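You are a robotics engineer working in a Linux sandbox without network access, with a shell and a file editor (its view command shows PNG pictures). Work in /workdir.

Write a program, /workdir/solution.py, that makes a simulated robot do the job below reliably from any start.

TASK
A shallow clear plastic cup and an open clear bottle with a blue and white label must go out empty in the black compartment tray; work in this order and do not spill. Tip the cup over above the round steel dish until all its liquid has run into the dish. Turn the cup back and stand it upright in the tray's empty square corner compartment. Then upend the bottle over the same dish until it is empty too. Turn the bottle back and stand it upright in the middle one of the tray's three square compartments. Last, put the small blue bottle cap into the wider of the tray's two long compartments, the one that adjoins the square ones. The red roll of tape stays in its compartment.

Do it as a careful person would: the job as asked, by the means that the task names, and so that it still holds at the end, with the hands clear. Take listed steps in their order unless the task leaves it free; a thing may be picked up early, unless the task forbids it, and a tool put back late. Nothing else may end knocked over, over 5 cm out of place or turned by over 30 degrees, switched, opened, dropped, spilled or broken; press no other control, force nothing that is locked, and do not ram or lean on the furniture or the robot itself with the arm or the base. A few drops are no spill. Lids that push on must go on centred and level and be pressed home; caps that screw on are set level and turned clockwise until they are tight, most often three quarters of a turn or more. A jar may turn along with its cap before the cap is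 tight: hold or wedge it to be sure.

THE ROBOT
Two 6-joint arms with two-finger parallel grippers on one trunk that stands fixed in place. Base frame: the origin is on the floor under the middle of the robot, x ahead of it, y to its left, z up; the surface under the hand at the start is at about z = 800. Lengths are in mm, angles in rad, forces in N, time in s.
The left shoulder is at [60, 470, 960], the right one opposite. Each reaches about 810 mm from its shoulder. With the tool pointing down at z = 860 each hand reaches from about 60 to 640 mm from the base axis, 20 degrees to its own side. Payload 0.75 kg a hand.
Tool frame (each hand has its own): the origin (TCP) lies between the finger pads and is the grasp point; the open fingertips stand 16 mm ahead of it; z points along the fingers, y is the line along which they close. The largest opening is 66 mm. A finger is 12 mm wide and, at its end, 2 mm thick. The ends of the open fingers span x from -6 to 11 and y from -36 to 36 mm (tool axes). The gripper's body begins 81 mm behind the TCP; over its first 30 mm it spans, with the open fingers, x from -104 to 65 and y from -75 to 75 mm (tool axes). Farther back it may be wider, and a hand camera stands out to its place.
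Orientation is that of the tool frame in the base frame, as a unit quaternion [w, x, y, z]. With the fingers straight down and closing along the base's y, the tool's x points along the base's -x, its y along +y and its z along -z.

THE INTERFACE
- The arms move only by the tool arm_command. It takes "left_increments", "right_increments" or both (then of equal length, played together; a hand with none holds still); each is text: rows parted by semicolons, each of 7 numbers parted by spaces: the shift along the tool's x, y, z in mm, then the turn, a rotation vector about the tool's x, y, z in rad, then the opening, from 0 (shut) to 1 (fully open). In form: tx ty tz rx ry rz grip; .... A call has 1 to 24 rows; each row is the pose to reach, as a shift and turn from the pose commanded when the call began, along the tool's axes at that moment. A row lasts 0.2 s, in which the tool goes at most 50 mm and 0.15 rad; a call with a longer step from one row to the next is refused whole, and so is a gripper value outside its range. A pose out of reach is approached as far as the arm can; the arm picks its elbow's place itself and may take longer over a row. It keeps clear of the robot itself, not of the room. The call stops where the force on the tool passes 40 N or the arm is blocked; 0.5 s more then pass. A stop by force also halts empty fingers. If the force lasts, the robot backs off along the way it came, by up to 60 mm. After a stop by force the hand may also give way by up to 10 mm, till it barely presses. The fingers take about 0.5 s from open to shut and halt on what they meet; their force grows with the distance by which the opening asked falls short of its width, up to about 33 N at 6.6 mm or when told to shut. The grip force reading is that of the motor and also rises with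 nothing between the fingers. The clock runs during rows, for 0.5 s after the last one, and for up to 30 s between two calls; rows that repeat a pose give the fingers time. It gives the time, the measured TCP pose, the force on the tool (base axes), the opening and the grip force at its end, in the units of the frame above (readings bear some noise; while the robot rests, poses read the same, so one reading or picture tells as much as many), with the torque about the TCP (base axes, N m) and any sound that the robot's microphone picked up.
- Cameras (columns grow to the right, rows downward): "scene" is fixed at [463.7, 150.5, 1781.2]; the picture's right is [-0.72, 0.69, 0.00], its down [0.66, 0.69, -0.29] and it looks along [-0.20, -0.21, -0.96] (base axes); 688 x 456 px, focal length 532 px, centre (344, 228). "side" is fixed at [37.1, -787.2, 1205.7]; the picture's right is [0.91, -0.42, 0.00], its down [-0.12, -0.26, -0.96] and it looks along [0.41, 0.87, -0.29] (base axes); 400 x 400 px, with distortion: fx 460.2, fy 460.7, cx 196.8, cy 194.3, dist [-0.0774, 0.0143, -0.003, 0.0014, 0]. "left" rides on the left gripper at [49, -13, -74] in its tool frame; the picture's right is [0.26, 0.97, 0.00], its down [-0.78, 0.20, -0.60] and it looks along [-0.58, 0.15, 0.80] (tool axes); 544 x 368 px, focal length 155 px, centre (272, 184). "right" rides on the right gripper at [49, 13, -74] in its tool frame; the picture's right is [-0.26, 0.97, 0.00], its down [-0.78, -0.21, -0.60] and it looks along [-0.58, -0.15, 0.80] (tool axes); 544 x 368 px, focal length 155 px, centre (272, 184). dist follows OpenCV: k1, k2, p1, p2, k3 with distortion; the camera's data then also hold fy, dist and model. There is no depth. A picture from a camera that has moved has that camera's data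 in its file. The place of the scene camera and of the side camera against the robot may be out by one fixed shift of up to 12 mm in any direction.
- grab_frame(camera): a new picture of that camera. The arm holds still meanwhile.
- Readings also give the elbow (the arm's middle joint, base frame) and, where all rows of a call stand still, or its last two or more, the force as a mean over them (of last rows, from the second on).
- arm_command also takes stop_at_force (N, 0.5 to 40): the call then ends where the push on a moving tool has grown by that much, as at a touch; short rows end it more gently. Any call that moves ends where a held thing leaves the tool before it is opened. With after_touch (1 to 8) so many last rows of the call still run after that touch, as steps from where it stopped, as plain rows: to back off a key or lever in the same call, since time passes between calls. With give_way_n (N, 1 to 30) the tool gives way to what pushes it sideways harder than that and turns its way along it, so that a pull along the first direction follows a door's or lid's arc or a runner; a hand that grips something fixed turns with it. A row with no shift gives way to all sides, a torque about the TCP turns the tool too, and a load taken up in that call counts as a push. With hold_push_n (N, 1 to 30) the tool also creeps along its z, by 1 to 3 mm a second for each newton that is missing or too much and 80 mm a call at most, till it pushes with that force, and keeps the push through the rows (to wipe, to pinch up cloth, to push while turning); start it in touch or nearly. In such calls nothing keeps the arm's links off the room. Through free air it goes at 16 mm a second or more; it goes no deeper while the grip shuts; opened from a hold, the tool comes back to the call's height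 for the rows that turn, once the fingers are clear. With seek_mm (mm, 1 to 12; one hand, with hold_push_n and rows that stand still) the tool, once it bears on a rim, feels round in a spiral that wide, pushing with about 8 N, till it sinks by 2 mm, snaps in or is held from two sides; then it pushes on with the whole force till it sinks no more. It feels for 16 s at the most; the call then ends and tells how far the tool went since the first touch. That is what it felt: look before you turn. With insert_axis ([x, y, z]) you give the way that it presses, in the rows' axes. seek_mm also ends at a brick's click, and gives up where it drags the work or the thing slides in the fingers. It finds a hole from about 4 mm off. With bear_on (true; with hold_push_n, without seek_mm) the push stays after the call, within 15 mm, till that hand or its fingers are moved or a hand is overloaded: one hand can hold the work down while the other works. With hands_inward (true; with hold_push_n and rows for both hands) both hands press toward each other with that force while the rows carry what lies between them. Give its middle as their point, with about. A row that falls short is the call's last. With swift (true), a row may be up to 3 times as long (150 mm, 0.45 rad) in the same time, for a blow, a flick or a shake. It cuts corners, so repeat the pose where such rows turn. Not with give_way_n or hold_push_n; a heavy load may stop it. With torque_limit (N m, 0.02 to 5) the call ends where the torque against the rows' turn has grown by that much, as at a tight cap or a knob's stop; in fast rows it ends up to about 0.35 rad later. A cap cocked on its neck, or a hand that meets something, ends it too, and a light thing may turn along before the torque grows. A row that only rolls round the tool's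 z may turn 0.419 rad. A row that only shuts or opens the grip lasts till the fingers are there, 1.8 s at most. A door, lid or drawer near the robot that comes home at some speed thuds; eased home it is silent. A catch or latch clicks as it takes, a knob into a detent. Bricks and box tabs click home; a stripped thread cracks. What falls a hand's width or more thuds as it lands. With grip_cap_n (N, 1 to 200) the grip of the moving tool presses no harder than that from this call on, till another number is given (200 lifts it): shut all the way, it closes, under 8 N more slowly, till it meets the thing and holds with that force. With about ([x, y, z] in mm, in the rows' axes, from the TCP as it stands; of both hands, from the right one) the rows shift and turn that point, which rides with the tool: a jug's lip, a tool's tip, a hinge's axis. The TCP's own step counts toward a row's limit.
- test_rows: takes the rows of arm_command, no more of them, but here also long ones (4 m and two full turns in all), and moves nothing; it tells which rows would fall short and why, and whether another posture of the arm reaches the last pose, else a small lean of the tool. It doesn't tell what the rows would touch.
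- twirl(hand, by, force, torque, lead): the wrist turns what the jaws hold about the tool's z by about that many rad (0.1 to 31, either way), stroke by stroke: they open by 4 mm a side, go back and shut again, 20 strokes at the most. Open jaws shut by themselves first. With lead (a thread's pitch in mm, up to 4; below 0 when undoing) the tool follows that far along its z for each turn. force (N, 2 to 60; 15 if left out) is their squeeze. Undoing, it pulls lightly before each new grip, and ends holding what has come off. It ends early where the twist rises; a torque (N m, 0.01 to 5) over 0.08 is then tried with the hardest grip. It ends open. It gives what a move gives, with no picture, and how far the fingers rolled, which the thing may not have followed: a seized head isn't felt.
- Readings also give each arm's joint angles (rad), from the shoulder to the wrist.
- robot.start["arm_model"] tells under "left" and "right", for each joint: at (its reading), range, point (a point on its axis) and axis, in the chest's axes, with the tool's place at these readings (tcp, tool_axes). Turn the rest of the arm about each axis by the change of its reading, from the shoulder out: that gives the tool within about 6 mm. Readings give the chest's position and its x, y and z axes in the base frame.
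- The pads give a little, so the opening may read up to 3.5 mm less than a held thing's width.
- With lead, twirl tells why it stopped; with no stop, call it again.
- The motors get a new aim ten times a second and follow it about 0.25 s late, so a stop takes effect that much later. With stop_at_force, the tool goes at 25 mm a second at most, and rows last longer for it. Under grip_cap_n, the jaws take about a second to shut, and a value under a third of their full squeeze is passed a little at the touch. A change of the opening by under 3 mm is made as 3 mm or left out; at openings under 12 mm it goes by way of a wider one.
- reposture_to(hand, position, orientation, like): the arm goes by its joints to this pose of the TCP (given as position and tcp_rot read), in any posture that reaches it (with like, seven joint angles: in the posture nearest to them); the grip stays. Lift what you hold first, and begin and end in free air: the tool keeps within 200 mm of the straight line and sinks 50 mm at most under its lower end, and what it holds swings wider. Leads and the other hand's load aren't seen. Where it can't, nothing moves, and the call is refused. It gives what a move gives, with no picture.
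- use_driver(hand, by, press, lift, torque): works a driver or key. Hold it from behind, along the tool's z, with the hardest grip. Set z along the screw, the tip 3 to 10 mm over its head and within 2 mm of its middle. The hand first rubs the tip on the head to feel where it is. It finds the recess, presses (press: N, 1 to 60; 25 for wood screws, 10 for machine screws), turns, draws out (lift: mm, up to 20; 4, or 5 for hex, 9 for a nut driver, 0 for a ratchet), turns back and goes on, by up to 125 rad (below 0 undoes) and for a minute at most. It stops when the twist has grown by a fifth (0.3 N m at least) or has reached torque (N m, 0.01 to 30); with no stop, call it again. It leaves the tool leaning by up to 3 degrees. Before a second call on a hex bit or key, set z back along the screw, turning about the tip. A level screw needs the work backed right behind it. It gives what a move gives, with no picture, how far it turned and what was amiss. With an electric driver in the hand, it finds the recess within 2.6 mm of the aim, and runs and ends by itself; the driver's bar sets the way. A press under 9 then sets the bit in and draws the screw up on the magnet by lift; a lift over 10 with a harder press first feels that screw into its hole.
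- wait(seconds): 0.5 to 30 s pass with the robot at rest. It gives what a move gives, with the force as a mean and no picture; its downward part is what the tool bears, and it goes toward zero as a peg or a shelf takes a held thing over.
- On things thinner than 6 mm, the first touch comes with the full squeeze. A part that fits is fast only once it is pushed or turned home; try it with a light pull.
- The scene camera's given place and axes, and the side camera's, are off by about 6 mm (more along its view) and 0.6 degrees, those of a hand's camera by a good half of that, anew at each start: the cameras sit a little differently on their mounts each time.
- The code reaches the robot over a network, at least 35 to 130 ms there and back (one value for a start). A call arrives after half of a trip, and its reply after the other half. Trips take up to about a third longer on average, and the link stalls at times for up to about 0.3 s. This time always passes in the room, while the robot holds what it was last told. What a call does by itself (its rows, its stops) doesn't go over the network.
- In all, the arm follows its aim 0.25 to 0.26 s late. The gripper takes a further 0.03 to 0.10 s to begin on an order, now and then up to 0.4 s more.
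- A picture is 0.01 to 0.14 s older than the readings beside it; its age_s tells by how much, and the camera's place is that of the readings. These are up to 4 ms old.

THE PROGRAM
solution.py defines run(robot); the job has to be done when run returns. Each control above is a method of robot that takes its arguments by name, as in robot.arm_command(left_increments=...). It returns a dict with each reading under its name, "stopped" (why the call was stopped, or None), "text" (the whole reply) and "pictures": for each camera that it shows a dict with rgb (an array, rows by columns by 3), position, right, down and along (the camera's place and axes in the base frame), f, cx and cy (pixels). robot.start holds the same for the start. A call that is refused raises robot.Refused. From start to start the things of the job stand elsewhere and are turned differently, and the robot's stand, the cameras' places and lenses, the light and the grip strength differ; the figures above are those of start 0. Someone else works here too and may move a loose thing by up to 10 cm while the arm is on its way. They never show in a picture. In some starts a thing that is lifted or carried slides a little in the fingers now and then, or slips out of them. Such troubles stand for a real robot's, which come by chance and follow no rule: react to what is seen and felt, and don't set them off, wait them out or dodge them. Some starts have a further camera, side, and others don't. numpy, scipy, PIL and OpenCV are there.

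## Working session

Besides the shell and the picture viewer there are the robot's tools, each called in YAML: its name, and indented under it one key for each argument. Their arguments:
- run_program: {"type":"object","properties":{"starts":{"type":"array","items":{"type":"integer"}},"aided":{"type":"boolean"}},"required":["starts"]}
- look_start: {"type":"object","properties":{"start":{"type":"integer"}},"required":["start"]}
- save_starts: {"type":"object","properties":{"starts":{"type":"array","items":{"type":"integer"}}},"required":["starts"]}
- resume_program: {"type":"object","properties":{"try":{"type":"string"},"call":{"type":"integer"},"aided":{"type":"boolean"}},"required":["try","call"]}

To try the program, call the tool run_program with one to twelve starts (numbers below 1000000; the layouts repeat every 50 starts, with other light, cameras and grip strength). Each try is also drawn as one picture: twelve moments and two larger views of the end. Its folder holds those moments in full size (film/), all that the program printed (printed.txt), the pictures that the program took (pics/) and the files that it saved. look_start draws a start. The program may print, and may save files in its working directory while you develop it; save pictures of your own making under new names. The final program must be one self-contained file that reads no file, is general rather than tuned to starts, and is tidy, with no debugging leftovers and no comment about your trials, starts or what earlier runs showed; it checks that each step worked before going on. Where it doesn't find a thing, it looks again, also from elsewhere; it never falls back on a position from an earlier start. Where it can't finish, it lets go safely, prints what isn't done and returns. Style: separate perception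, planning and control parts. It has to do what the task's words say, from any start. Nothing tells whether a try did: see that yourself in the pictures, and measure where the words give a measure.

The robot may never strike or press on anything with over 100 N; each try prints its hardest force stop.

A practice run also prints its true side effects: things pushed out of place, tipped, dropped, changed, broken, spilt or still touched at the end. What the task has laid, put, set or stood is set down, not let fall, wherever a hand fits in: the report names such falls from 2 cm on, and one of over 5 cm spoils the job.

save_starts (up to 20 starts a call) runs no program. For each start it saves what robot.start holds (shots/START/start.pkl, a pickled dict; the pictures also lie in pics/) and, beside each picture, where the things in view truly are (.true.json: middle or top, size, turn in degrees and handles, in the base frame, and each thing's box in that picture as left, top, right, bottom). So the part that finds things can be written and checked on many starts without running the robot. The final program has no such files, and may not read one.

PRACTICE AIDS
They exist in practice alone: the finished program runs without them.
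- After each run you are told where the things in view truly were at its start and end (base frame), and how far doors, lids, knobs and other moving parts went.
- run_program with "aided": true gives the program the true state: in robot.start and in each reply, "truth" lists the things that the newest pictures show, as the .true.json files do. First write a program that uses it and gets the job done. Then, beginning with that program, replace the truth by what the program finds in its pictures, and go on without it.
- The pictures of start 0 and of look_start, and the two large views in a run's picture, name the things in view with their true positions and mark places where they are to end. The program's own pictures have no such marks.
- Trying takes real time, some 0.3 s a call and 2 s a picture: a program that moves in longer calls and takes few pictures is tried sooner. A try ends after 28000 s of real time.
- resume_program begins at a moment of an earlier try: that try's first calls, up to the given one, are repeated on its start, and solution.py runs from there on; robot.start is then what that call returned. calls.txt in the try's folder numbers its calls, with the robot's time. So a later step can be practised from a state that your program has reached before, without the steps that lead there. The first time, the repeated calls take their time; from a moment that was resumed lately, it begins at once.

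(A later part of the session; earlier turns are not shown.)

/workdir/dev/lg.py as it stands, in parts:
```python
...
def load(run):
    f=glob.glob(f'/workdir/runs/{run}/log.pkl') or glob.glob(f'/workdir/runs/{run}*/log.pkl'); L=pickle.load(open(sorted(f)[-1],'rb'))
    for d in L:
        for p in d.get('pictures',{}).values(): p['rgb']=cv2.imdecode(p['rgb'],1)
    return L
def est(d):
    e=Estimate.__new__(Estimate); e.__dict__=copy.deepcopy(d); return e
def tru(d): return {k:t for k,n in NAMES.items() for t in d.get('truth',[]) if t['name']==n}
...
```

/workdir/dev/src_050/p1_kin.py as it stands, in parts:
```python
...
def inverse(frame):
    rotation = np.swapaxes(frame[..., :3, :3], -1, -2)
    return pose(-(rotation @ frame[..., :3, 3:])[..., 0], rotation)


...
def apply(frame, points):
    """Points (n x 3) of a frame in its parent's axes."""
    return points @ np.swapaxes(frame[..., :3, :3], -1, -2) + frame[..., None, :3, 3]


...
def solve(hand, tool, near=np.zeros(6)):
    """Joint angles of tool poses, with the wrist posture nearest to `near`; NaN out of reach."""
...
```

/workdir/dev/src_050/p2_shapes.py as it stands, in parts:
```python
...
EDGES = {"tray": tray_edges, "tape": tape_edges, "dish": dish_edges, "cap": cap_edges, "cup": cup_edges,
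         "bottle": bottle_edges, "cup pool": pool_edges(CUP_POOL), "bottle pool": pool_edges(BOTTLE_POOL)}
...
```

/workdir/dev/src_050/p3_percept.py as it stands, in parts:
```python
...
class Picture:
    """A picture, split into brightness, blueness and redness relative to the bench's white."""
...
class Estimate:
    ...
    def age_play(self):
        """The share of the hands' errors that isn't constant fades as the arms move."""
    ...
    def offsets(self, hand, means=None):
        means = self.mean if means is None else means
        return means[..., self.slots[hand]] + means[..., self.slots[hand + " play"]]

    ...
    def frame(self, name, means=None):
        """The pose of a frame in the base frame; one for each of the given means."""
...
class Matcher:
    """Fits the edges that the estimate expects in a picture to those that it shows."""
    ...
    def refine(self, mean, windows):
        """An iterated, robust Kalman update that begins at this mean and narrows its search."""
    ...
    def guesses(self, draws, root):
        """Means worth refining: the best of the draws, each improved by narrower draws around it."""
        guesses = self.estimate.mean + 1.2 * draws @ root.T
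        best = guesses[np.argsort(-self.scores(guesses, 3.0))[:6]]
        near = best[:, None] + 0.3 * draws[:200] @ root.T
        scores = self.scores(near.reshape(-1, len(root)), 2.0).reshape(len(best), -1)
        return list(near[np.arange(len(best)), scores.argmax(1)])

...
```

```bash
cd /workdir/dev; export OMP_NUM_THREADS=1 OPENBLAS_NUM_THREADS=1; cat sh.py rp.py wrap.py lg.py; python sh.py 1.3 051_start313:15,18,21,27,31,46
```

```text
from lg import *
def ov(d,z=1.,gamma=.7):
    c,p=list(d['pictures'].items())[0]; e=est(d['post']); m=Matcher(e,Picture(c,p),[n for n in EDGES if n in e.bases])
    im=cv2.resize(np.uint8(255*(p['rgb']/255.)**gamma),None,fx=z,fy=z,interpolation=cv2.INTER_CUBIC); views=m.views(e.mean)
    for name,edge in m.tracks:
        u,n,s=m.picture.trace(edge,views[name]); st=m.picture.any_strength(edge.cue,u,n,s)
        for q,a in zip(u,st): cv2.circle(im,tuple(((q+.5)*z-.5).round().astype(int).tolist()),2 if z>1.9 else 1,(0,255,0) if a>.35 else (255,0,255),-1)
    return im
if __name__=='__main__':
    ims=[]; z=float(sys.argv[1])
    for a in sys.argv[2:]:
        r,ix=a.split(':'); L=pickle.load(open(f'/tmp/rp_{r[1:]}.pkl','rb')) if r[0]=='r' else load(r)
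        for i in map(int,ix.split(',')):
            im=ov(L[i],z); cv2.putText(im,f'{r[-2:]} {i}',(3,16),0,.6,(255,0,0),2); ims.append(im)
    mont(ims,min(len(ims),int(1700/ims[0].shape[1])))
"""replay a run's pictures through the present perception"""
from lg import *
import builtins
NOTES=[]
def replay(run,L=None,upto=9999,hook=None):
    import off
    L=L or load(run)
    class R: start=L[0]; cur=None; grab_frame=lambda s,camera: s.cur
    r=R(); eyes=Eyes(r); e=eyes.estimate; first=True
    off.note=lambda *a: NOTES.append(' '.join(str(np.round(x,2)) if isinstance(x,(float,np.ndarray)) else str(x) for x in a))
    off.logged=lambda s,p,m: r.cur.update(post=copy.deepcopy(s.estimate.__dict__),match=dict(m._asdict(),mean=0,covariance=0))
    for i,d in enumerate(L[:upto]):
        if 'left_position' in d: e.note(d)
        if d['call']=='note' and d['text'].startswith('INJ shift'):
            w=d['text'].split(); e.bases[w[2]]=shifted(e.bases[w[2]],[float(w[3]),float(w[4]),0])
        if d['call']!='grab_frame' or 'side' in d['pictures']: continue
        c=list(d['pictures'])[0]; r.cur=d; old=d['est']
        for n in ('cup','bottle','cap'):
            po,pn=old['parents'].get(n),e.parents.get(n)
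            if po=='grip' and pn!='grip': eyes.take(n,old['parents']['grip'],old['bases']['grip']@old['bases'][n]); eyes.full.discard(n)
            if pn=='grip' and po!='grip':
                f=old['bases'][n]; eyes.put(n,e.relative('tray','bench')@f if po=='tray' else f,3); eyes.allow_move('tray',12)
        if 'post' not in d:
            if c!='scene' and e.gaps[c]>60 and i<8: eyes.picture(c)
            continue
        NOTES.clear(); held=e.held_by('left') or e.held_by('right')
        p=eyes.picture(c)
        if hook: hook(i,eyes,p,d)
        d['seen']=eyes.fit(p,THINGS if c=='scene' and (first or not held) else [held] if held else [],search=c=='scene' and not held); first=first and c!='scene'
        d['notes']=list(NOTES)
    return L
def brief(L,a=0,b=9999):
    for i,d in enumerate(L):
        if 'seen' not in d or not a<=i<=b: continue
        e=est(d['post']); T=tru(d); m=d['match']; c=list(d['pictures'])[0]; s=''
        err={k:apply(e.frame(k),np.array([[0,0,T[k]['size'][2]/2]]))[0]-T[k]['centre'] for k in THINGS if k in T and k in e.bases and k!='tray'}
        if 'tray' in T: err['tray']=e.frame('tray')[:3,3]+[0,0,17]-T['tray']['centre']
        for k in THINGS:
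            if k in m['shares']:
                s+=f" {k[:3]}{'*' if e.parents[k]=='grip' else ''} {m['shares'][k]:.2f}/{m['counts'][k]}"
                if k in err and (k=='tray' or e.parents[k]!='bench' or c=='scene'): s+=','.join('%d'%round(v) for v in err[k]).join('[]')
                if k in T and e.parents[k]!='bench': s+='t%.0f/%d'%(np.degrees(tilt(e.frame(k))),T[k]['tilt'])
        print(i,c[0],s,' '.join(x for x in d['notes'] if not x.startswith('search')))
if __name__=='__main__':
    L=replay(sys.argv[1]); pickle.dump(L,open('/tmp/rp_%s.pkl'%sys.argv[1],'wb')); brief(L,*map(int,sys.argv[2:]))


# ---- development only ----
import pickle, traceback
LOG, DEV = [], {}
def note(*a): LOG.append(dict(call='note', text=' '.join(str(np.round(x, 2)) if isinstance(x, (float, np.ndarray)) else str(x) for x in a)))
def snap(*cams):
    for c in cams:
        try: DEV['robot'].grab_frame(camera=c)
        except Exception: pass
class Logged:
    def __init__(s, robot):
        s._r, s.Refused = robot, robot.Refused
        s.start = s._add('start', {}, robot.start)
    def _add(s, name, kw, r):
        d = {k: v for k, v in r.items() if k not in ('pictures', 'arm_model')}
        d['call'], d['kw'] = name, kw
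        if name in ('start', 'grab_frame'):
            d['pictures'] = {c: dict(p, rgb=cv2.imencode('.png', p['rgb'])[1]) for c, p in r['pictures'].items()}
        if 'est' in DEV and name == 'grab_frame': d['est'] = copy.deepcopy(DEV['est'].__dict__)
        LOG.append(d)
        return {k: v for k, v in r.items() if k != 'truth'}
    def __getattr__(s, name):
        return lambda **kw: s._add(name, kw, getattr(s._r, name)(**kw))
_init, _follow, _run = Estimate.__init__, Arm.follow, run
def _i(s, start): _init(s, start); DEV['est'] = s
def logged(s, picture, m):
    [d for d in LOG if d['call'] == 'grab_frame' and picture.camera in d['pictures']][-1].update(post=copy.deepcopy(s.estimate.__dict__), match=dict(m._asdict(), mean=0, covariance=0))
def _w(s, path, *a, **k):
    _follow(s, path, *a, **k); LOG[-1].update(hand=s.hand, miss=path[-1] - s.joints, off=s.tool[:3, 3] - forward(s.hand, path[-1])[:3, 3], goal=path[-1])
Estimate.__init__, Arm.follow = _i, _w
def run(robot):
    DEV['robot'] = Logged(robot)
    try: _run(DEV['robot'])
    except Exception: print(traceback.format_exc()[-900:])
    finally: pickle.dump(LOG, open('log.pkl', 'wb'))
import os, re
START = int((re.findall(r'start(\d+)', os.getcwd()) or [-1])[-1])
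from off import *
def load(run):
    f=glob.glob(f'/workdir/runs/{run}/log.pkl') or glob.glob(f'/workdir/runs/{run}*/log.pkl'); L=pickle.load(open(sorted(f)[-1],'rb'))
    for d in L:
        for p in d.get('pictures',{}).values(): p['rgb']=cv2.imdecode(p['rgb'],1)
    return L
def est(d):
    e=Estimate.__new__(Estimate); e.__dict__=copy.deepcopy(d); return e
def tru(d): return {k:t for k,n in NAMES.items() for t in d.get('truth',[]) if t['name']==n}
def listing(L,a=0,b=9999,moves=True):
    for i,d in enumerate(L):
        if not a<=i<=b: continue
        if d['call']=='note': print(i,'##',d['text'])
        elif d['call']=='grab_frame':
            c=list(d['pictures'])[0]
            if 'post' in d:
                e=est(d['post']); T=tru(d); m=d['match']; s=''
                for k in THINGS:
                    if k in m['shares']:
                        s+=f" {k} {m['shares'][k]:.2f}/{m['counts'][k]}"
                        if k in T: s+=str((apply(e.frame(k),np.array([[0,0,T[k]['size'][2]/2]]))[0]-T[k]['centre']).round().astype(int)).replace('  ',' ')
                print(i,c,s, '%.2f'%m['shares'][c] if c in m['shares'] else '')
        elif 'miss' in d and moves: print(i,'  t%.0f'%d['t'],d['hand'][0],d['off'].round(1),(d['miss']*1e3).round().astype(int),'F%.0f'%np.linalg.norm(d[d['hand']+'_wrist_force']),'g%.1f'%d[d['hand']+'_finger_gap'])
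        if d.get('stopped'): print(i,'STOP',d['stopped'])
def overlay(d,z=1.4,gamma=1.):
    c,p=list(d['pictures'].items())[0]; rgb=np.uint8(255*(p['rgb']/255.)**gamma)
    if c=='side' or 'post' not in d: return cv2.resize(rgb,None,fx=z,fy=z,interpolation=cv2.INTER_CUBIC)
    e=est(d['post']); return draw(Matcher(e,Picture(c,p),list(d['match']['shares'])),rgb,z)
def show(L,idx,n=3,z=0.95,raw=False,gamma=1.,crop=None):
    ims=[]
    for i in idx:
        d=L[i]; im=overlay({'pictures':d['pictures']} if raw else d,z,gamma)
        if crop: im=np.ascontiguousarray(im[int(crop[1]*z):int(crop[3]*z),int(crop[0]*z):int(crop[2]*z)])
        cv2.putText(im,str(i),(3,16),0,.6,(255,0,0),2); ims.append(im)
    mont(ims,n)
def pics(L,cam): return [i for i,d in enumerate(L) if d['call']=='grab_frame' and cam in d['pictures']]
if __name__=='__main__':
    L=load(sys.argv[1]); listing(L,*map(int,sys.argv[2:]))
```

View /workdir/dev/m1.png

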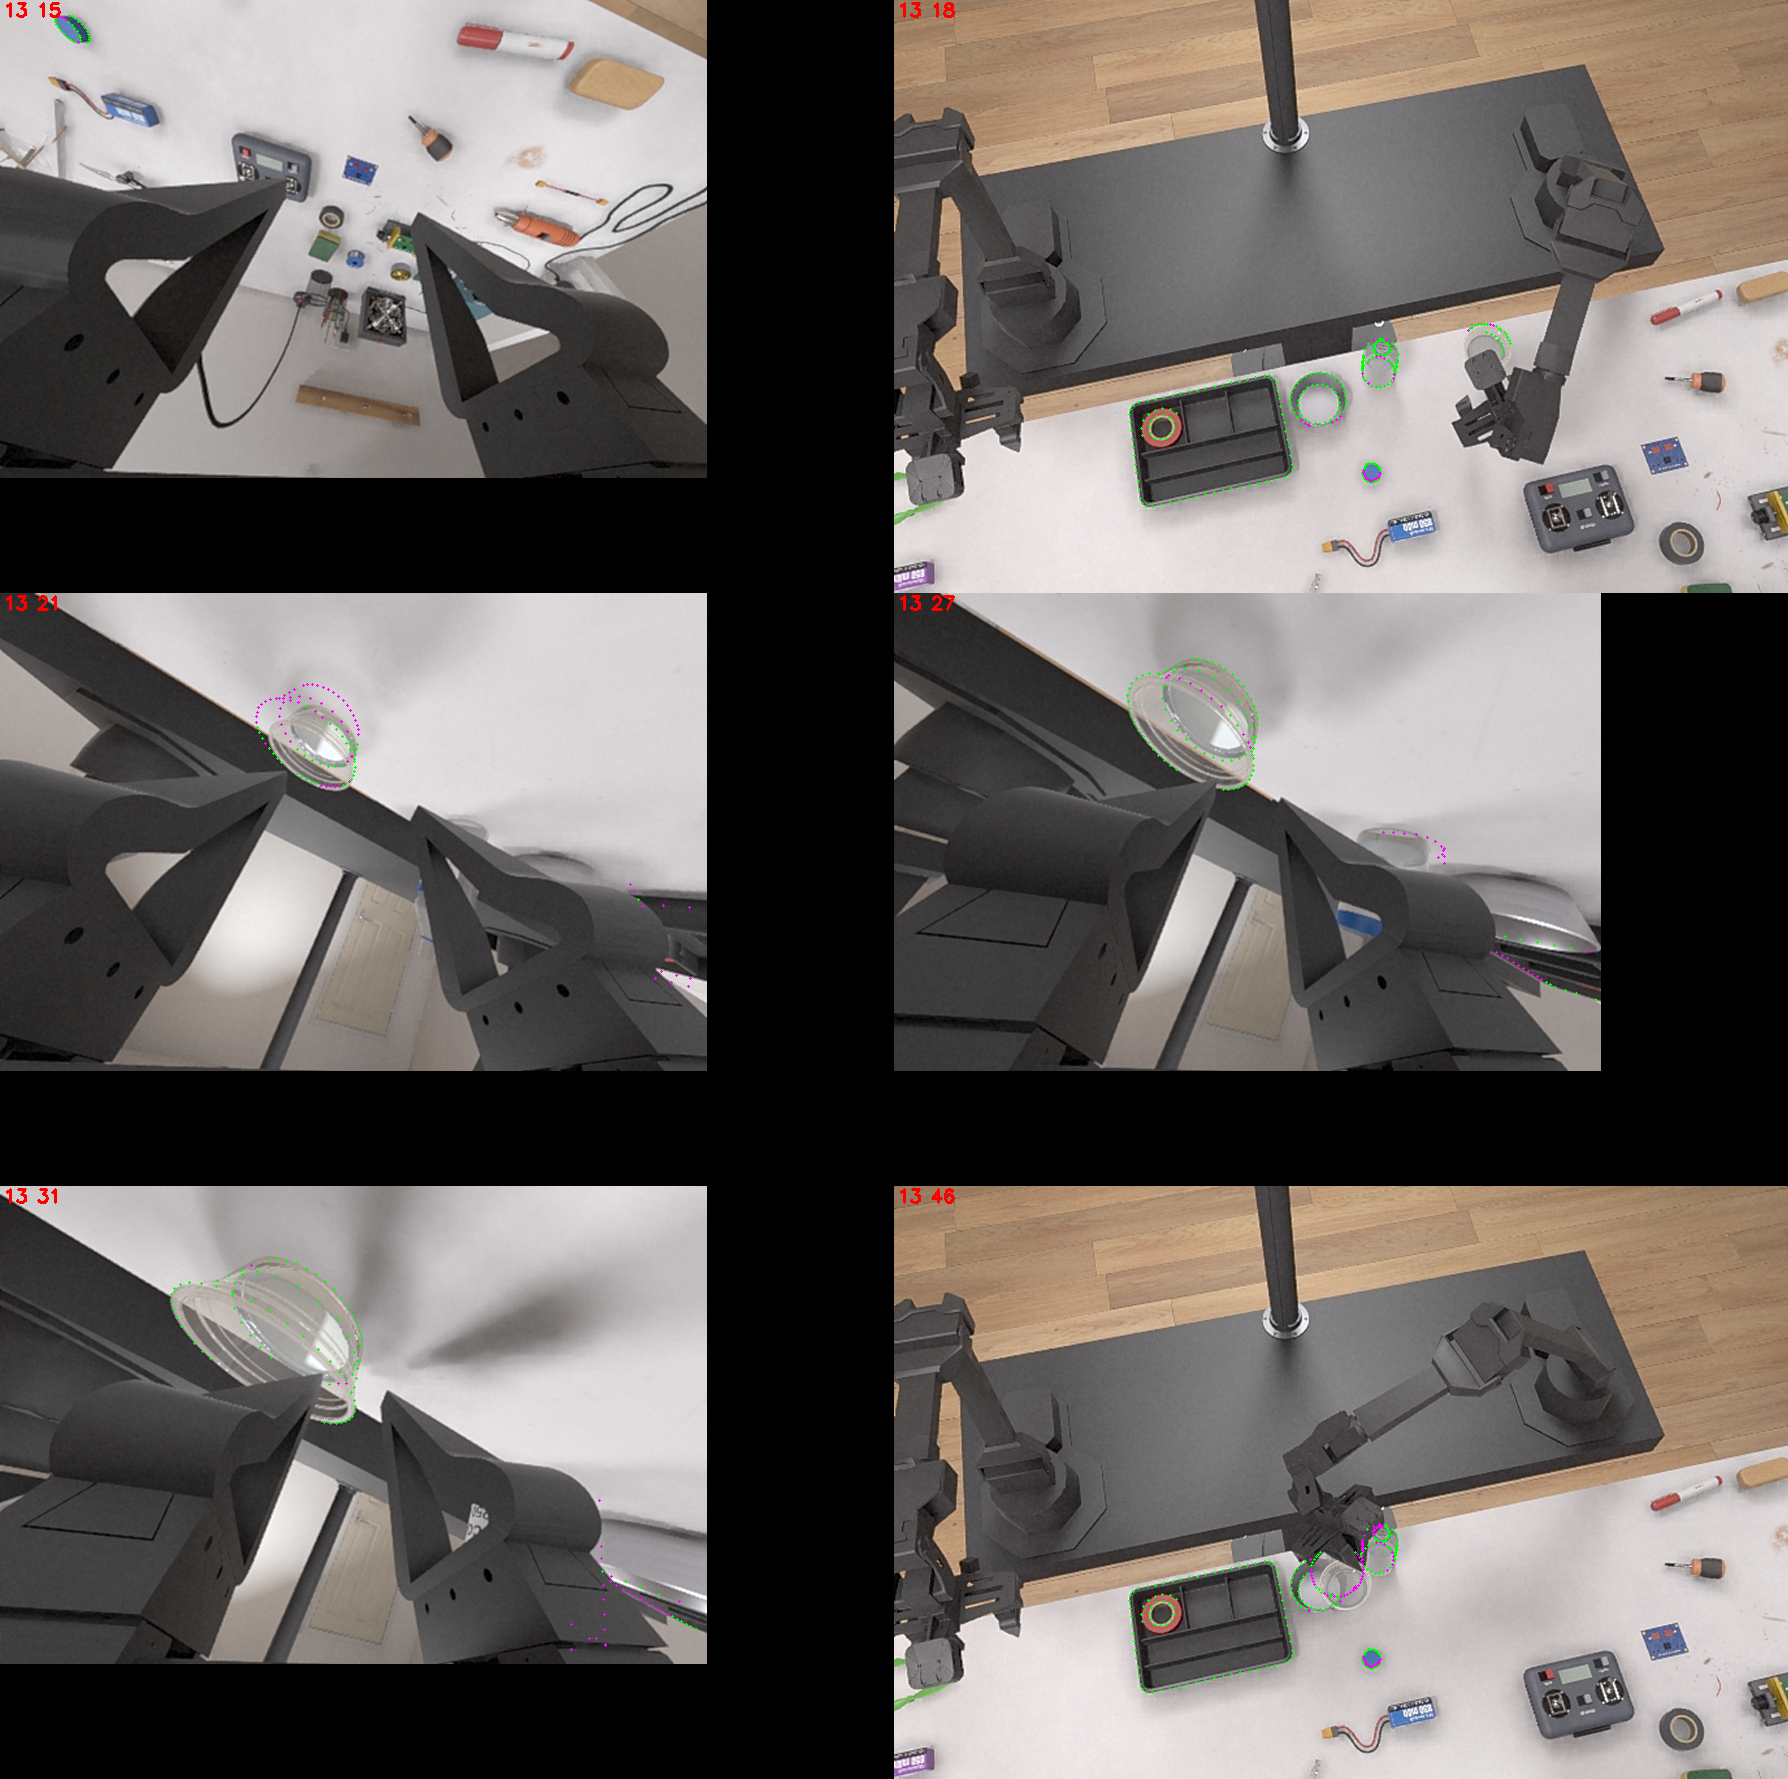

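```bash
cd /workdir/dev; export OMP_NUM_THREADS=1 OPENBLAS_NUM_THREADS=1; cat > tk.py <<'E'
from lg import *
L=load(sys.argv[1]); h=sys.argv[2]; a,b=map(int,sys.argv[3:5])
for i,d in enumerate(L):
    if 'post' in d and a<=i<=b:
        e=est(d['post']); sd=np.sqrt(np.diag(e.covariance))
        f=lambda v,k=1: ' '.join('%5.1f'%(x*k) for x in v)
        print(i,list(d['pictures'])[0][0],'off',f(np.degrees(e.offsets(h))),'| sd',f(np.degrees(sd[e.slots[h]])),'| cam',f(e.mean[e.slots[h+' camera']][:3]),f(np.degrees(e.mean[e.slots[h+' camera']][3:])),'| sc',f(e.mean[e.slots['scene camera']][:3]),'| bz',f([e.frame('bench')[2,3]]),'| cup',f(e.frame('cup')[:3,3]), 'dish',f(e.frame('dish')[:2,3]))
E
python tk.py 051_start313 left 0 135; grep -h -i -A12 "truly" /workdir/runs/051_start313*/*.txt | head -30; ls /workdir/runs/051_start313*
```

```text
3 s off   0.0   0.0   0.0   0.0   0.0   0.0 | sd   0.5   0.5   0.5   1.5   1.5   3.5 | cam   0.0   0.0   0.0   0.0   0.0   0.0 | sc   0.2  -2.7  -3.4 | bz 799.9 | cup 307.8 233.9 799.9 dish 330.7 -58.1
15 l off   0.2  -0.0  -0.1   3.4  -0.0   2.5 | sd   0.5   0.5   0.5   0.5   1.2   1.6 | cam   0.6   1.0  -2.1   0.1  -0.0  -0.3 | sc   2.5  -3.3  -3.0 | bz 799.8 | cup 307.4 237.1 799.8 dish 330.3 -55.0
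18 s off   0.2  -0.0  -0.1   3.3  -0.0   2.6 | sd   0.5   0.5   0.5   0.5   1.2   1.6 | cam   0.6   1.0  -2.1   0.1  -0.0  -0.3 | sc   1.1  -4.5  -3.9 | bz 799.7 | cup 303.2 237.3 799.8 dish 331.1 -54.5
21 l off   0.2  -0.0  -0.1   3.3  -0.0   2.6 | sd   0.5   0.5   0.5   0.5   1.2   1.6 | cam   0.6   1.0  -2.1   0.2  -0.1  -0.3 | sc   1.1  -4.5  -3.9 | bz 799.7 | cup 303.1 237.3 799.8 dish 331.1 -54.5
27 l off  -0.6  -0.7  -0.4   3.3   1.1   1.7 | sd   0.3   0.3   0.4   0.3   0.4   0.4 | cam   0.6   1.3  -2.2   0.3  -0.0  -0.3 | sc   1.2 -12.3   1.0 | bz 799.2 | cup 282.3 237.2 799.2 dish 321.0 -53.2
31 l off  -0.7  -0.4  -0.7   3.4   1.6   1.7 | sd   0.3   0.3   0.4   0.2   0.3   0.4 | cam   0.6   1.1  -2.2   0.2  -0.0  -0.4 | sc   1.9 -14.0   0.9 | bz 800.1 | cup 280.5 237.5 800.1 dish 319.2 -51.9
37 l off  -0.7  -0.4  -0.6   3.4   1.6   1.8 | sd   0.3   0.3   0.4   0.2   0.3   0.4 | cam   0.6   1.2  -2.2   0.2  -0.0  -0.4 | sc   1.9 -14.2   0.9 | bz 800.2 | cup 280.2 238.6 801.1 dish 318.9 -51.9
40 l off  -0.7  -0.4  -0.6   3.4   1.6   1.7 | sd   0.3   0.3   0.4   0.2   0.3   0.4 | cam   0.6   1.2  -2.2   0.3  -0.1  -0.4 | sc   1.5 -15.1   1.4 | bz 800.2 | cup 280.3 239.6 828.7 dish 317.3 -52.4
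46 s off  -0.7  -0.4  -0.5   3.5   1.7   1.6 | sd   0.3   0.3   0.4   0.2   0.3   0.4 | cam   0.6   1.2  -2.2   0.3  -0.1  -0.4 | sc   0.1 -15.7   0.9 | bz 800.2 | cup 324.3 -19.9 877.9 dish 317.0 -51.5
49 l off  -0.7  -0.4  -0.5   3.5   1.7   1.6 | sd   0.3   0.3   0.4   0.2   0.3   0.4 | cam   0.6   1.2  -2.2   0.3  -0.1  -0.4 | sc   0.1 -15.7   0.9 | bz 800.2 | cup 324.6 -20.3 878.2 dish 317.0 -51.5
57 l off  -0.7  -0.4  -0.5   3.5   1.7   1.6 | sd   0.3   0.3   0.4   0.2   0.3   0.4 | cam   0.6   1.2  -2.2   0.3  -0.1  -0.4 | sc   0.1 -15.7   0.9 | bz 800.2 | cup 318.7 -49.3 936.3 dish 317.0 -51.5
62 l off  -0.8  -0.5  -0.6   3.3   1.7   1.4 | sd   0.3   0.3   0.4   0.2   0.3   0.3 | cam   0.7   1.2  -2.2   0.2  -0.1  -0.4 | sc   0.5 -16.8   1.3 | bz 800.2 | cup 326.6 -21.4 882.6 dish 316.1 -50.8
66 s off  -0.8  -0.5  -0.5   3.3   1.7   1.4 | sd   0.3   0.3   0.4   0.2   0.3   0.3 | cam   0.7   1.2  -2.2   0.2  -0.1  -0.4 | sc  -0.3 -17.9   1.2 | bz 800.1 | cup 302.5 -157.6 857.3 dish 329.2 -56.8
71 l off  -0.8  -0.5  -0.5   3.3   1.7   1.4 | sd   0.3   0.3   0.4   0.2   0.3   0.3 | cam   0.7   1.2  -2.2   0.2  -0.1  -0.4 | sc  -0.3 -17.9   1.2 | bz 800.2 | cup 302.6 -158.6 857.1 dish 329.2 -56.8
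78 s off  -0.8  -0.5  -0.6   3.3   1.7   1.4 | sd   0.3   0.3   0.4   0.2   0.3   0.3 | cam   0.7   1.2  -2.2   0.2  -0.1  -0.4 | sc  -0.9 -18.7   0.9 | bz 800.1 | cup 303.8 -158.9 843.0 dish 329.5 -56.7
82 l off  -0.8  -0.5  -0.6   3.3   1.7   1.4 | sd   0.3   0.3   0.4   0.2   0.3   0.3 | cam   0.7   1.2  -2.2   0.2  -0.1  -0.4 | sc  -0.9 -18.7   0.9 | bz 800.1 | cup 303.8 -159.1 843.0 dish 329.5 -56.7
87 s off  -0.8  -0.5  -0.6   3.3   1.7   1.4 | sd   0.3   0.3   0.4   0.2   0.3   0.3 | cam   0.7   1.2  -2.2   0.2  -0.1  -0.4 | sc  -1.5 -19.7   0.6 | bz 800.1 | cup 305.8 -159.7 846.0 dish 329.9 -56.6
96 s off  -0.4  -0.1  -0.9   3.5   1.7   1.7 | sd   0.3   0.2   0.3   0.2   0.3   0.3 | cam   0.3   1.3  -2.2   0.3   0.1  -0.4 | sc  -2.7 -24.4   2.8 | bz 799.4 | cup 516.4 425.4 1116.1 dish 316.6 -60.2
101 s off  -0.4  -0.2  -0.9   3.5   1.8   1.7 | sd   0.3   0.2   0.3   0.2   0.3   0.3 | cam   0.4   1.3  -2.2   0.3   0.1  -0.4 | sc  -3.1 -24.9   2.6 | bz 799.3 | cup 301.4 -161.1 856.6 dish 316.9 -60.1
104 l off  -0.4  -0.2  -0.9   3.5   1.8   1.7 | sd   0.3   0.2   0.3   0.2   0.3   0.3 | cam   0.4   1.3  -2.2   0.3   0.1  -0.4 | sc  -3.1 -24.9   2.6 | bz 799.3 | cup 301.4 -161.2 856.5 dish 316.9 -60.1
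109 s off  -0.4  -0.2  -0.9   3.5   1.8   1.7 | sd   0.3   0.2   0.3   0.2   0.3   0.3 | cam   0.4   1.3  -2.2   0.3   0.1  -0.4 | sc  -3.4 -25.4   2.4 | bz 799.3 | cup 302.6 -161.2 842.4 dish 317.2 -60.0
112 l off  -0.4  -0.2  -0.9   3.5   1.8   1.7 | sd   0.3   0.2   0.3   0.2   0.3   0.3 | cam   0.4   1.3  -2.2   0.3   0.1  -0.4 | sc  -3.4 -25.4   2.4 | bz 799.3 | cup 302.6 -161.3 842.5 dish 317.2 -60.0
119 l off  -0.4  -0.2  -0.9   3.5   1.8   1.7 | sd   0.3   0.2   0.3   0.2   0.3   0.3 | cam   0.4   1.3  -2.2   0.3   0.1  -0.4 | sc  -3.4 -25.4   2.4 | bz 799.3 | cup 304.6 -169.7 840.8 dish 317.1 -60.0
122 s off  -0.4  -0.1  -0.9   3.5   1.8   1.7 | sd   0.3   0.2   0.3   0.2   0.3   0.3 | cam   0.4   1.3  -2.2   0.3   0.1  -0.4 | sc  -3.9 -25.5   2.2 | bz 799.3 | cup 304.8 -169.6 840.8 dish 317.4 -59.9
129 l off  -0.4  -0.1  -0.9   3.5   1.8   1.7 | sd   0.3   0.2   0.3   0.2   0.3   0.3 | cam   0.4   1.3  -2.2   0.3   0.1  -0.4 | sc  -3.9 -25.5   2.2 | bz 799.3 | cup 307.5 -175.2 842.0 dish 317.4 -59.9
134 s off  -0.4  -0.1  -0.9   3.5   1.8   1.7 | sd   0.3   0.2   0.3   0.2   0.3   0.3 | cam   0.4   1.3  -2.2   0.3   0.1  -0.4 | sc  -4.0 -25.9   2.1 | bz 799.3 | cup 308.6 -174.9 842.0 dish 317.6 -59.9
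calls.txt
film
film.png
log.pkl
pics
printed.txt
solution.py
```

```bash
cd /workdir/dev; export OMP_NUM_THREADS=1 OPENBLAS_NUM_THREADS=1; cat off.py; cat inj.py | head -80; cat faults.py; ls ../runs | wc -l; ls ../runs | sed 's/_start.*//' | uniq -c | tr '\n' ' '; df -h /workdir | tail -1
```

```text
import pickle, sys, glob, time
exec(''.join(open(f).read() for f in sorted(glob.glob('/workdir/src/p[0-9]*.py'))))
note=snap=logged=lambda *a:None
np.set_printoptions(precision=2,suppress=True,linewidth=200)
NAMES={'tray':'parts tray','dish':'steel dish','cap':'lid','cup':'clear scrap cup','bottle':'alcohol bottle'}
def true_xy(tr): return {k:np.array(t['centre'][:2]) for k,n in NAMES.items() for t in tr if t['name']==n}
def mont(ims,n,f='/workdir/dev/m1.png'):
    ims=list(ims); H=max(i.shape[0] for i in ims); W=max(i.shape[1] for i in ims)
    ims=[cv2.copyMakeBorder(i,0,H-i.shape[0],0,W-i.shape[1],0) for i in ims]
    while len(ims)%n: ims.append(ims[0]*0)
    cv2.imwrite(f,np.vstack([np.hstack(ims[j:j+n]) for j in range(0,len(ims),n)])[...,::-1])
def draw(m,rgb,z=2,mask=False):
    im=rgb.copy()
    if mask: im[m.hidden]=im[m.hidden]//2+np.uint8([60,0,0])
    im=cv2.resize(im,None,fx=z,fy=z,interpolation=cv2.INTER_CUBIC); views=m.views(m.estimate.mean)
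    for name,edge in m.tracks:
        u,n,s=m.picture.trace(edge,views[name]); st=m.picture.strength(edge.cue,u,n,s)
        for p,a in zip(u,st): cv2.circle(im,tuple(((p+.5)*z-.5).round().astype(int).tolist()),1,(0,255,0) if a>.35 else (255,0,255),-1)
    return im
def truth_est(start,W,s=.35):
    e=Estimate(start); e.reset('bench',[0]*6)
    for k,p in W.items(): e.attach(k,'bench',pose([*p,0]),[s,s,0,0,0,.001*(k=='tray')])
    e.attach('tape','tray',pose([-38,-74,4]),[.3,.3,0,0,0,0]); e.attach('cup pool','cup',pose(CUP_POOL[1]*Z),[0,0,3,0,0,0]); e.attach('bottle pool','bottle',pose(BOTTLE_POOL[1]*Z),[0,0,4,0,0,0])
    return e
def frames(run):
    L=pickle.load(open(f'/workdir/runs/{run}/log.pkl','rb')); last=None; out=[]
    for i,d in enumerate(L):
        if 'left_position' in d: last=d
        if d['call']=='grab_frame':
            for c,p in d['pictures'].items(): out.append((i,c,p,last))
    return L,out
def replay(run,stop=999,verbose=False,names=('tray','tape','dish','cap','cup','cup pool','bottle','bottle pool','front')):
    L,F=frames(run); e=truth_est(L[0],true_xy(L[0]['truth'])); out=[]
    for i,c,p,r in F:
        if c=='side' or i>stop: continue
        e.note(r); e.age_play(); pic=Picture(c,p); t=time.time()
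        m=Matcher(e,pic,[*names]+([c] if c in HANDS and e.gaps[c]>15 else [])); res=m.match(); e.mean,e.covariance=res.mean,res.covariance
        if verbose: print(i,c,'%.1fs'%(time.time()-t),'%.0f'%res.score,' '.join(f'{k}:{res.shares[k]:.2f}/{res.counts[k]}' for k in sorted(res.shares)))
        out.append(dict(i=i,c=c,p=p,pic=pic,m=m,res=res,cam=e.frame(c+' camera'),fr={k:e.frame(k) for k in names},im=draw(m,p['rgb'],1.5,True),q=e.joints.get(c),gap=e.gaps.get(c)))
    return e,out

# ---- fault injection (development only) ----
_note, _fol, PENDING = note, Arm.follow, []
def _shift(name, v):
    def act(*_): DEV['est'].bases[name] = shifted(DEV['est'].bases[name], [*v, 0]); _note('INJ shift', name, *v)
    return act
def _raw_jaws(arm, gap, rows=5):
    arm.gap = gap; arm.rest(rows * .2)
def stay(arm, path, a, k):
    """the thing stays behind at the lift"""
    _note('INJ stay'); _raw_jaws(arm, min(66, arm.width + 14)); _fol(arm, path, *a, **k); _raw_jaws(arm, 0, 7)
def drop(share):
    def act(arm, path, a, k):
        n = max(int(share * len(path)), 1); _fol(arm, path[:n], *a, **k); _note('INJ drop', arm.tool[:3, 3])
        _raw_jaws(arm, min(66, arm.width + 20)); _raw_jaws(arm, 0, 7); raise Trouble('injected: it left the tool')
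    return act
def slide(mm):
    def act(arm, path, a, k):
        _note('INJ slide', mm); _raw_jaws(arm, min(66, arm.width + 12))
        _fol(arm, straight_path(arm.hand, arm.joints, shifted(arm.tool, np.array(mm, float)))[1:], .4); _raw_jaws(arm, 0, 7); _fol(arm, path[-1:], *a, **k)
    return act
def late(name, v):
    def act(arm, path, a, k): _fol(arm, path, *a, **k); DEV['after_look'] = _shift(name, v)
    return act
_conf = Job.confirm
def _c(s, *a, **k):
    _conf(s, *a, **k); DEV.pop('after_look', lambda: 0)()
Job.confirm = _c
def note(*a):
    _note(*a)
    for f in TODO:
        if LOG[-1].get('text', '').startswith(f[0]):
            TODO.remove(f)
            if len(f) == 2: f[1]()
            else: PENDING.append([f[1], f[2]])
            break
def _f(arm, path, *a, **k):
    if PENDING and len(path) >= PENDING[0][0]: return PENDING.pop(0)[1](arm, path, a, k)
    _fol(arm, path, *a, **k)
Arm.follow = _f
def offset_goal(name, v):
    """set the thing down this far off its goal, once, and skip the check"""
    def act(arm, path, a, k):
        _note('INJ offgoal', *v); job = DEV['job']; e = DEV['est']
        e.bases['tray'] = shifted(e.bases['tray'], [*v, 0]); look, job.eyes.look = job.eyes.look, lambda c, w=(), search=False: set(w)
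        rel = job.release
        def release(n):
            job.release = rel; job.eyes.look = look
            e.bases['tray'] = shifted(e.bases['tray'], [-v[0], -v[1], 0]); rel(n)
        job.release = release
        _fol(arm, path, *a, **k)
    return act
_ji = Job.__init__
def _j(s, robot): _ji(s, robot); DEV['job'] = s
Job.__init__ = _j
def stop(arm, path, a, k):
    _note('INJ stop'); real = arm.robot.arm_command
    arm.robot.arm_command = lambda **kw: (delattr(arm.robot, 'arm_command'), real(stop_at_force=1.5, **kw))[1]
    _fol(arm, path, *a, **k)
TODO = {
 55: [('goal cup', 1, offset_goal('cup', (3, -12)))],
 52: [('goal cup', 1, offset_goal('cup', (12, 2)))],
 57: [('goal cup', 1, offset_goal('cup', (6, -6)))],
 59: [('goal cup', 1, offset_goal('cup', (0, -8))), ('goal bottle', 1, offset_goal('bottle', (9, 0)))],
}.get(START, [])
130
      1 003       3 004       1 005       1 006       1 007       3 008       4 009       8 010      10 011      10 012       8 013       6 014       5 015       4 016       1 017       1 018       1 019       1 020       1 021       1 022       1 023       1 024       1 025       1 026       1 027       1 028       1 029       1 030       1 031       1 032       1 033       1 034       1 035       1 036       1 037       1 038       1 039       1 040       1 041       1 042       1 043       1 044       1 045       1 046       1 047      10 048       8 049       4 050      12 051 /dev/vda        252G  9.0G   73G  11% /
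```

```bash
cd /workdir/dev; export OMP_NUM_THREADS=1 OPENBLAS_NUM_THREADS=1; cat > w1.py <<'E'
from lg import *
import time
L=load('051_start313')
for i in (21,27):
  d=L[i]; 
  for scale in (1.2,1.8,2.4):
    e=est(d['est']); e.age_play(); p=Picture('left',d['pictures']['left'])
    M=Matcher(e,p,[n for n in EDGES if n in e.bases]+['left'])
    root=np.linalg.cholesky(e.covariance); draws=np.random.default_rng(0).normal(size=(1500,len(root)))
    t=time.time(); g=M.guesses(draws*scale/1.2,root)
    ms=[M.refine(s,(10,7,5,3,2,2)) for s in g]
    print(i,scale,'%.1fs'%(time.time()-t))
    for m in ms:
        s=np.linalg.solve(root,m.mean-e.mean)
        print('   %.0f maha %.1f'%(m.score,s@s),{k:'%.2f/%d'%(m.shares[k],m.counts[k]) for k in sorted(m.shares)},e.frame('cup',m.mean)[:2,3].round(),e.frame('dish',m.mean)[:2,3].round(),np.degrees(e.offsets('left',m.mean)).round(1))
E
python w1.py | sed 's/np.str_//g'
```

```text
21 1.2 0.8s
   36 maha 48.2 {('cup'): '0.81/70', ('cup pool'): '0.67/24', ('dish'): '0.25/4', ('left'): '0.61/36', ('tape'): '0.33/3', ('tray'): '1.00/2'} [279. 238.] [310. -54.] [-0.4 -0.  -0.5  3.6  1.9  0.7]
   36 maha 48.4 {('cup'): '0.81/70', ('cup pool'): '0.67/24', ('dish'): '0.25/4', ('left'): '0.61/36', ('tape'): '0.33/3', ('tray'): '1.00/2'} [279. 238.] [310. -54.] [-0.4 -0.  -0.5  3.6  1.9  0.7]
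   37 maha 48.5 {('cup'): '0.83/70', ('cup pool'): '0.67/24', ('dish'): '0.25/4', ('left'): '0.61/36', ('tape'): '0.33/3', ('tray'): '1.00/2'} [279. 238.] [310. -54.] [-0.4 -0.  -0.5  3.6  1.9  0.7]
   36 maha 48.2 {('cup'): '0.83/70', ('cup pool'): '0.62/24', ('dish'): '0.25/4', ('left'): '0.61/36', ('tape'): '0.33/3', ('tray'): '1.00/2'} [279. 238.] [310. -54.] [-0.4 -0.  -0.5  3.6  1.9  0.7]
   36 maha 48.2 {('cup'): '0.81/70', ('cup pool'): '0.67/24', ('dish'): '0.25/4', ('left'): '0.61/36', ('tape'): '0.33/3', ('tray'): '1.00/2'} [279. 238.] [310. -54.] [-0.4 -0.  -0.5  3.6  1.9  0.7]
   38 maha 48.1 {('cup'): '0.83/70', ('cup pool'): '0.67/24', ('dish'): '0.25/4', ('left'): '0.61/36', ('tape'): '0.33/3', ('tray'): '1.00/2'} [279. 238.] [310. -54.] [-0.4 -0.  -0.5  3.6  1.9  0.7]
21 1.8 0.8s
   36 maha 47.5 {('cup'): '0.81/70', ('cup pool'): '0.62/24', ('dish'): '0.25/4', ('left'): '0.61/36', ('tape'): '0.33/3', ('tray'): '1.00/2'} [280. 238.] [310. -54.] [-0.5 -0.  -0.5  3.7  1.9  0.8]
   36 maha 47.8 {('cup'): '0.81/70', ('cup pool'): '0.62/24', ('dish'): '0.25/4', ('left'): '0.61/36', ('tape'): '0.33/3', ('tray'): '1.00/2'} [279. 238.] [310. -54.] [-0.5 -0.  -0.5  3.7  1.9  0.8]
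   36 maha 48.2 {('cup'): '0.83/70', ('cup pool'): '0.62/24', ('dish'): '0.25/4', ('left'): '0.61/36', ('tape'): '0.33/3', ('tray'): '1.00/2'} [279. 238.] [310. -54.] [-0.4 -0.  -0.5  3.6  1.9  0.7]
   33 maha 47.7 {('cup'): '0.81/70', ('cup pool'): '0.62/24', ('dish'): '0.00/4', ('left'): '0.61/36', ('tape'): '0.00/3', ('tray'): '1.00/1'} [279. 239.] [310. -54.] [-0.6 -0.  -0.5  3.7  2.   0.9]
   36 maha 48.2 {('cup'): '0.84/70', ('cup pool'): '0.62/24', ('dish'): '0.25/4', ('left'): '0.61/36', ('tape'): '0.00/3', ('tray'): '1.00/2'} [279. 238.] [310. -54.] [-0.4 -0.  -0.5  3.6  1.9  0.7]
   37 maha 48.3 {('cup'): '0.83/70', ('cup pool'): '0.67/24', ('dish'): '0.25/4', ('left'): '0.61/36', ('tape'): '0.33/3', ('tray'): '1.00/2'} [279. 238.] [310. -54.] [-0.4 -0.  -0.5  3.6  1.9  0.7]
21 2.4 0.8s
   34 maha 48.7 {('cup'): '0.80/70', ('cup pool'): '0.67/24', ('dish'): '0.25/4', ('left'): '0.61/36', ('tape'): '0.33/3', ('tray'): '1.00/1'} [280. 239.] [310. -53.] [-0.8 -0.1 -0.4  3.8  2.   0.9]
   36 maha 47.8 {('cup'): '0.81/70', ('cup pool'): '0.62/24', ('dish'): '0.25/4', ('left'): '0.61/36', ('tape'): '0.33/3', ('tray'): '1.00/2'} [280. 238.] [310. -54.] [-0.5 -0.  -0.5  3.7  1.9  0.8]
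   36 maha 48.3 {('cup'): '0.83/70', ('cup pool'): '0.67/24', ('dish'): '0.25/4', ('left'): '0.61/36', ('tape'): '0.00/3', ('tray'): '1.00/2'} [279. 238.] [310. -54.] [-0.4 -0.  -0.5  3.6  1.9  0.7]
   36 maha 48.6 {('cup'): '0.81/70', ('cup pool'): '0.67/24', ('dish'): '0.25/4', ('left'): '0.61/36', ('tape'): '0.33/3', ('tray'): '1.00/2'} [279. 238.] [310. -54.] [-0.4 -0.  -0.5  3.6  1.9  0.7]
   36 maha 48.2 {('cup'): '0.81/70', ('cup pool'): '0.67/24', ('dish'): '0.25/4', ('left'): '0.61/36', ('tape'): '0.33/3', ('tray'): '1.00/2'} [279. 238.] [310. -54.] [-0.4 -0.  -0.5  3.6  1.9  0.7]
   38 maha 47.7 {('cup'): '0.83/70', ('cup pool'): '0.67/24', ('dish'): '0.25/4', ('left'): '0.61/36', ('tape'): '0.33/3', ('tray'): '1.00/2'} [279. 238.] [310. -54.] [-0.4 -0.  -0.5  3.6  1.9  0.7]
27 1.2 0.9s
   39 maha 50.8 {('bottle'): '0.00/4', ('bottle pool'): '0.27/11', ('cup'): '0.91/66', ('cup pool'): '0.46/24', ('dish'): '0.60/5', ('left'): '0.64/36', ('tray'): '1.00/5'} [278. 239.] [308. -53.] [-0.8  0.1 -0.4  3.9  2.2  0.9]
   34 maha 53.1 {('bottle'): '0.00/4', ('bottle pool'): '0.27/11', ('cup'): '0.85/66', ('cup pool'): '0.67/24', ('dish'): '0.20/5', ('left'): '0.64/36', ('tray'): '1.00/4'} [279. 240.] [308. -53.] [-1.  -0.1 -0.4  3.9  2.1  0.9]
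   36 maha 53.8 {('bottle'): '0.25/4', ('bottle pool'): '0.55/11', ('cup'): '0.85/66', ('cup pool'): '0.58/24', ('dish'): '0.40/5', ('left'): '0.64/36', ('tray'): '1.00/4'} [279. 240.] [308. -52.] [-1.  -0.1 -0.4  3.9  2.1  0.9]
   38 maha 50.6 {('bottle'): '0.75/4', ('bottle pool'): '1.00/11', ('cup'): '0.89/66', ('cup pool'): '0.21/24', ('dish'): '0.20/5', ('left'): '0.64/36', ('tray'): '1.00/2'} [279. 241.] [307. -52.] [-1.4  0.1 -0.3  4.3  2.3  1.1]
   41 maha 46.0 {('bottle'): '0.00/4', ('bottle pool'): '0.27/11', ('cup'): '0.91/66', ('cup pool'): '0.25/24', ('dish'): '0.80/5', ('left'): '0.64/36', ('tray'): '1.00/5'} [277. 239.] [308. -53.] [-0.8  0.1 -0.4  3.9  2.2  0.9]
   33 maha 52.6 {('bottle'): '0.25/4', ('bottle pool'): '0.45/11', ('cup'): '0.86/66', ('cup pool'): '0.46/24', ('dish'): '0.00/5', ('left'): '0.64/36', ('tray'): '1.00/4'} [278. 240.] [307. -53.] [-1.1  0.  -0.4  4.   2.2  0.9]
27 1.8 0.9s
   39 maha 43.7 {('bottle'): '0.25/4', ('bottle pool'): '0.09/11', ('cup'): '0.71/66', ('cup pool'): '0.62/24', ('dish'): '0.80/5', ('left'): '0.64/36', ('tray'): '0.83/6'} [283. 238.] [313. -54.] [-0.5 -0.6 -0.5  3.   1.3  1.2]
   37 maha 35.8 {('bottle'): '0.00/4', ('bottle pool'): '0.00/11', ('cup'): '0.67/66', ('cup pool'): '0.62/24', ('dish'): '0.40/5', ('left'): '0.64/36'} [287. 233.] [317. -59.] [-0.4 -1.2 -0.9  3.2  0.5 -1.3]
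   42 maha 44.4 {('bottle'): '0.00/4', ('bottle pool'): '0.09/11', ('cup'): '0.80/66', ('cup pool'): '0.62/24', ('dish'): '0.80/5', ('left'): '0.64/36', ('tray'): '0.80/5'} [282. 238.] [312. -54.] [-0.5 -0.5 -0.5  3.1  1.4  1.1]
   36 maha 36.1 {('bottle'): '0.00/4', ('bottle pool'): '0.00/11', ('cup'): '0.65/66', ('cup pool'): '0.62/24', ('dish'): '0.40/5', ('left'): '0.64/36'} [287. 233.] [317. -58.] [-0.4 -1.2 -0.9  3.2  0.5 -1.3]
   41 maha 46.1 {('bottle'): '0.00/4', ('bottle pool'): '0.27/11', ('cup'): '0.91/66', ('cup pool'): '0.25/24', ('dish'): '0.80/5', ('left'): '0.64/36', ('tray'): '1.00/5'} [277. 239.] [308. -53.] [-0.8  0.1 -0.4  3.9  2.2  0.9]
   37 maha 54.0 {('bottle'): '0.25/4', ('bottle pool'): '0.55/11', ('cup'): '0.85/66', ('cup pool'): '0.62/24', ('dish'): '0.40/5', ('left'): '0.64/36', ('tray'): '1.00/4'} [279. 240.] [308. -52.] [-1.  -0.1 -0.4  3.9  2.1  0.9]
27 2.4 0.9s
   13 maha 45.8 {('bottle'): '0.50/4', ('bottle pool'): '0.00/11', ('cup'): '0.45/66', ('cup pool'): '0.58/24', ('dish'): '0.80/5', ('left'): '0.64/36'} [281. 239.] [309. -52.] [-1.4 -1.2 -0.9  4.   2.7 -0.5]
   35 maha 63.6 {('bottle'): '1.00/4', ('bottle pool'): '1.00/11', ('cup'): '0.85/66', ('cup pool'): '0.79/24', ('dish'): '0.60/5', ('left'): '0.64/36', ('tray'): '1.00/2'} [280. 240.] [307. -52.] [-1.4 -0.1 -0.4  4.1  2.1  1. ]
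   42 maha 45.0 {('bottle'): '0.00/4', ('bottle pool'): '0.09/11', ('cup'): '0.80/66', ('cup pool'): '0.62/24', ('dish'): '0.80/5', ('left'): '0.64/36', ('tray'): '0.83/6'} [282. 238.] [312. -54.] [-0.6 -0.5 -0.5  3.2  1.4  1.2]
   38 maha 36.0 {('bottle'): '0.00/4', ('bottle pool'): '0.00/11', ('cup'): '0.68/66', ('cup pool'): '0.62/24', ('dish'): '0.40/5', ('left'): '0.64/36'} [287. 233.] [317. -59.] [-0.4 -1.2 -0.9  3.2  0.5 -1.3]
   35 maha 60.9 {('bottle'): '1.00/4', ('bottle pool'): '1.00/11', ('cup'): '0.85/66', ('cup pool'): '0.62/24', ('dish'): '0.60/5', ('left'): '0.64/36', ('tray'): '1.00/2'} [280. 240.] [307. -52.] [-1.4 -0.1 -0.4  4.1  2.1  1. ]
   36 maha 55.2 {('bottle'): '0.25/4', ('bottle pool'): '0.45/11', ('cup'): '0.85/66', ('cup pool'): '0.71/24', ('dish'): '0.40/5', ('left'): '0.64/36', ('tray'): '1.00/4'} [279. 240.] [308. -53.] [-1.  -0.1 -0.4  3.9  2.1  0.9]
```

```bash
cd /workdir/dev; export OMP_NUM_THREADS=1 OPENBLAS_NUM_THREADS=1; ls ../shots | tr '\n' ' '; echo; cat > w2.py <<'E'
from lg import *
import os
out=[]
for f in sorted(glob.glob('/workdir/runs/*/log.pkl')):
    run=f.split('/')[-2]
    if run<'010': continue
    L=pickle.load(open(f,'rb')); P=[d for d in L if 'post' in d]
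    if not P: continue
    try:
        e0=est(P[0]['post']); e1=est(P[-1]['post'])
        pt=np.array([[340.,0,800]])
        loc=apply(inverse(e0.frame('scene camera')),pt)
        sh=(apply(e1.frame('scene camera'),loc)-pt)[0]
        T=tru(L[0]); te=(np.array(T['dish']['centre'][:2])-e0.frame('dish')[:2,3]) if 'dish' in T else np.full(2,np.nan)
        out.append((run,sh,te,np.degrees(e1.mean[e1.slots['left']]),np.degrees(e1.mean[e1.slots['right']]),e1.mean[e1.slots['scene camera']]))
    except Exception as x: print(run,x)
pickle.dump(out,open('w2.pkl','wb'))
seen={}
for o in out: seen[o[0].split('start')[1]]=o
S=np.array([o[1] for o in seen.values()]); print(len(S),'mean',S.mean(0),'sd',S.std(0)); r=np.hypot(S[:,0],S[:,1]); print(np.sort(r).round())
T=np.array([o[2] for o in seen.values()]); ok=~np.isnan(T[:,0]); print(ok.sum(),T[ok].mean(0),T[ok].std(0),'resid',(T[ok]-S[ok,:2]).mean(0),(T[ok]-S[ok,:2]).std(0))
for k in (3,4): A=np.array([o[k] for o in seen.values()]); print(A.mean(0),A.std(0),np.abs(A).max(0))
A=np.array([o[5] for o in seen.values()])*[1,1,1,1e3,1e3,1e3]; print(A.mean(0),A.std(0))
E
python w2.py
```

```text
0 1 10 11 12 13 14 15 16 17 18 19 2 20 21 22 23 24 25 26 27 28 29 3 30 31 32 33 34 35 36 37 38 39 4 5 6 7 8 9 
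68 mean [-1.17 -0.06 -0.31] sd [9.1  8.03 1.57]
[ 3.  3.  3.  4.  4.  4.  5.  5.  6.  6.  6.  6.  6.  7.  7.  7.  7.  7.  7.  7.  7.  8.  8.  8.  8.  8.  8.  8.  9.  9.  9.  9.  9.  9. 10. 10. 10. 10. 10. 11. 11. 11. 11. 11. 11. 11. 11. 12. 12.
 12. 13. 14. 15. 15. 15. 15. 16. 16. 16. 17. 17. 18. 20. 21. 22. 25. 28. 30.]
33 [0.19 1.94] [7.27 6.91] resid [1.89 0.38] [3.4  2.75]
[-0.    0.03  0.07  0.46  0.06  0.67] [0.77 0.34 0.47 1.98 1.31 3.03] [1.75 1.07 1.42 5.1  3.4  9.16]
[ 0.19  0.03  0.21 -0.24  0.12 -1.22] [0.74 0.27 0.35 2.03 1.31 2.27] [1.86 0.68 1.1  4.92 2.64 5.43]
[-0.15 -4.11  2.   -4.16  1.11  1.88] [6.54 7.76 7.95 7.17 6.64 8.2 ]
```

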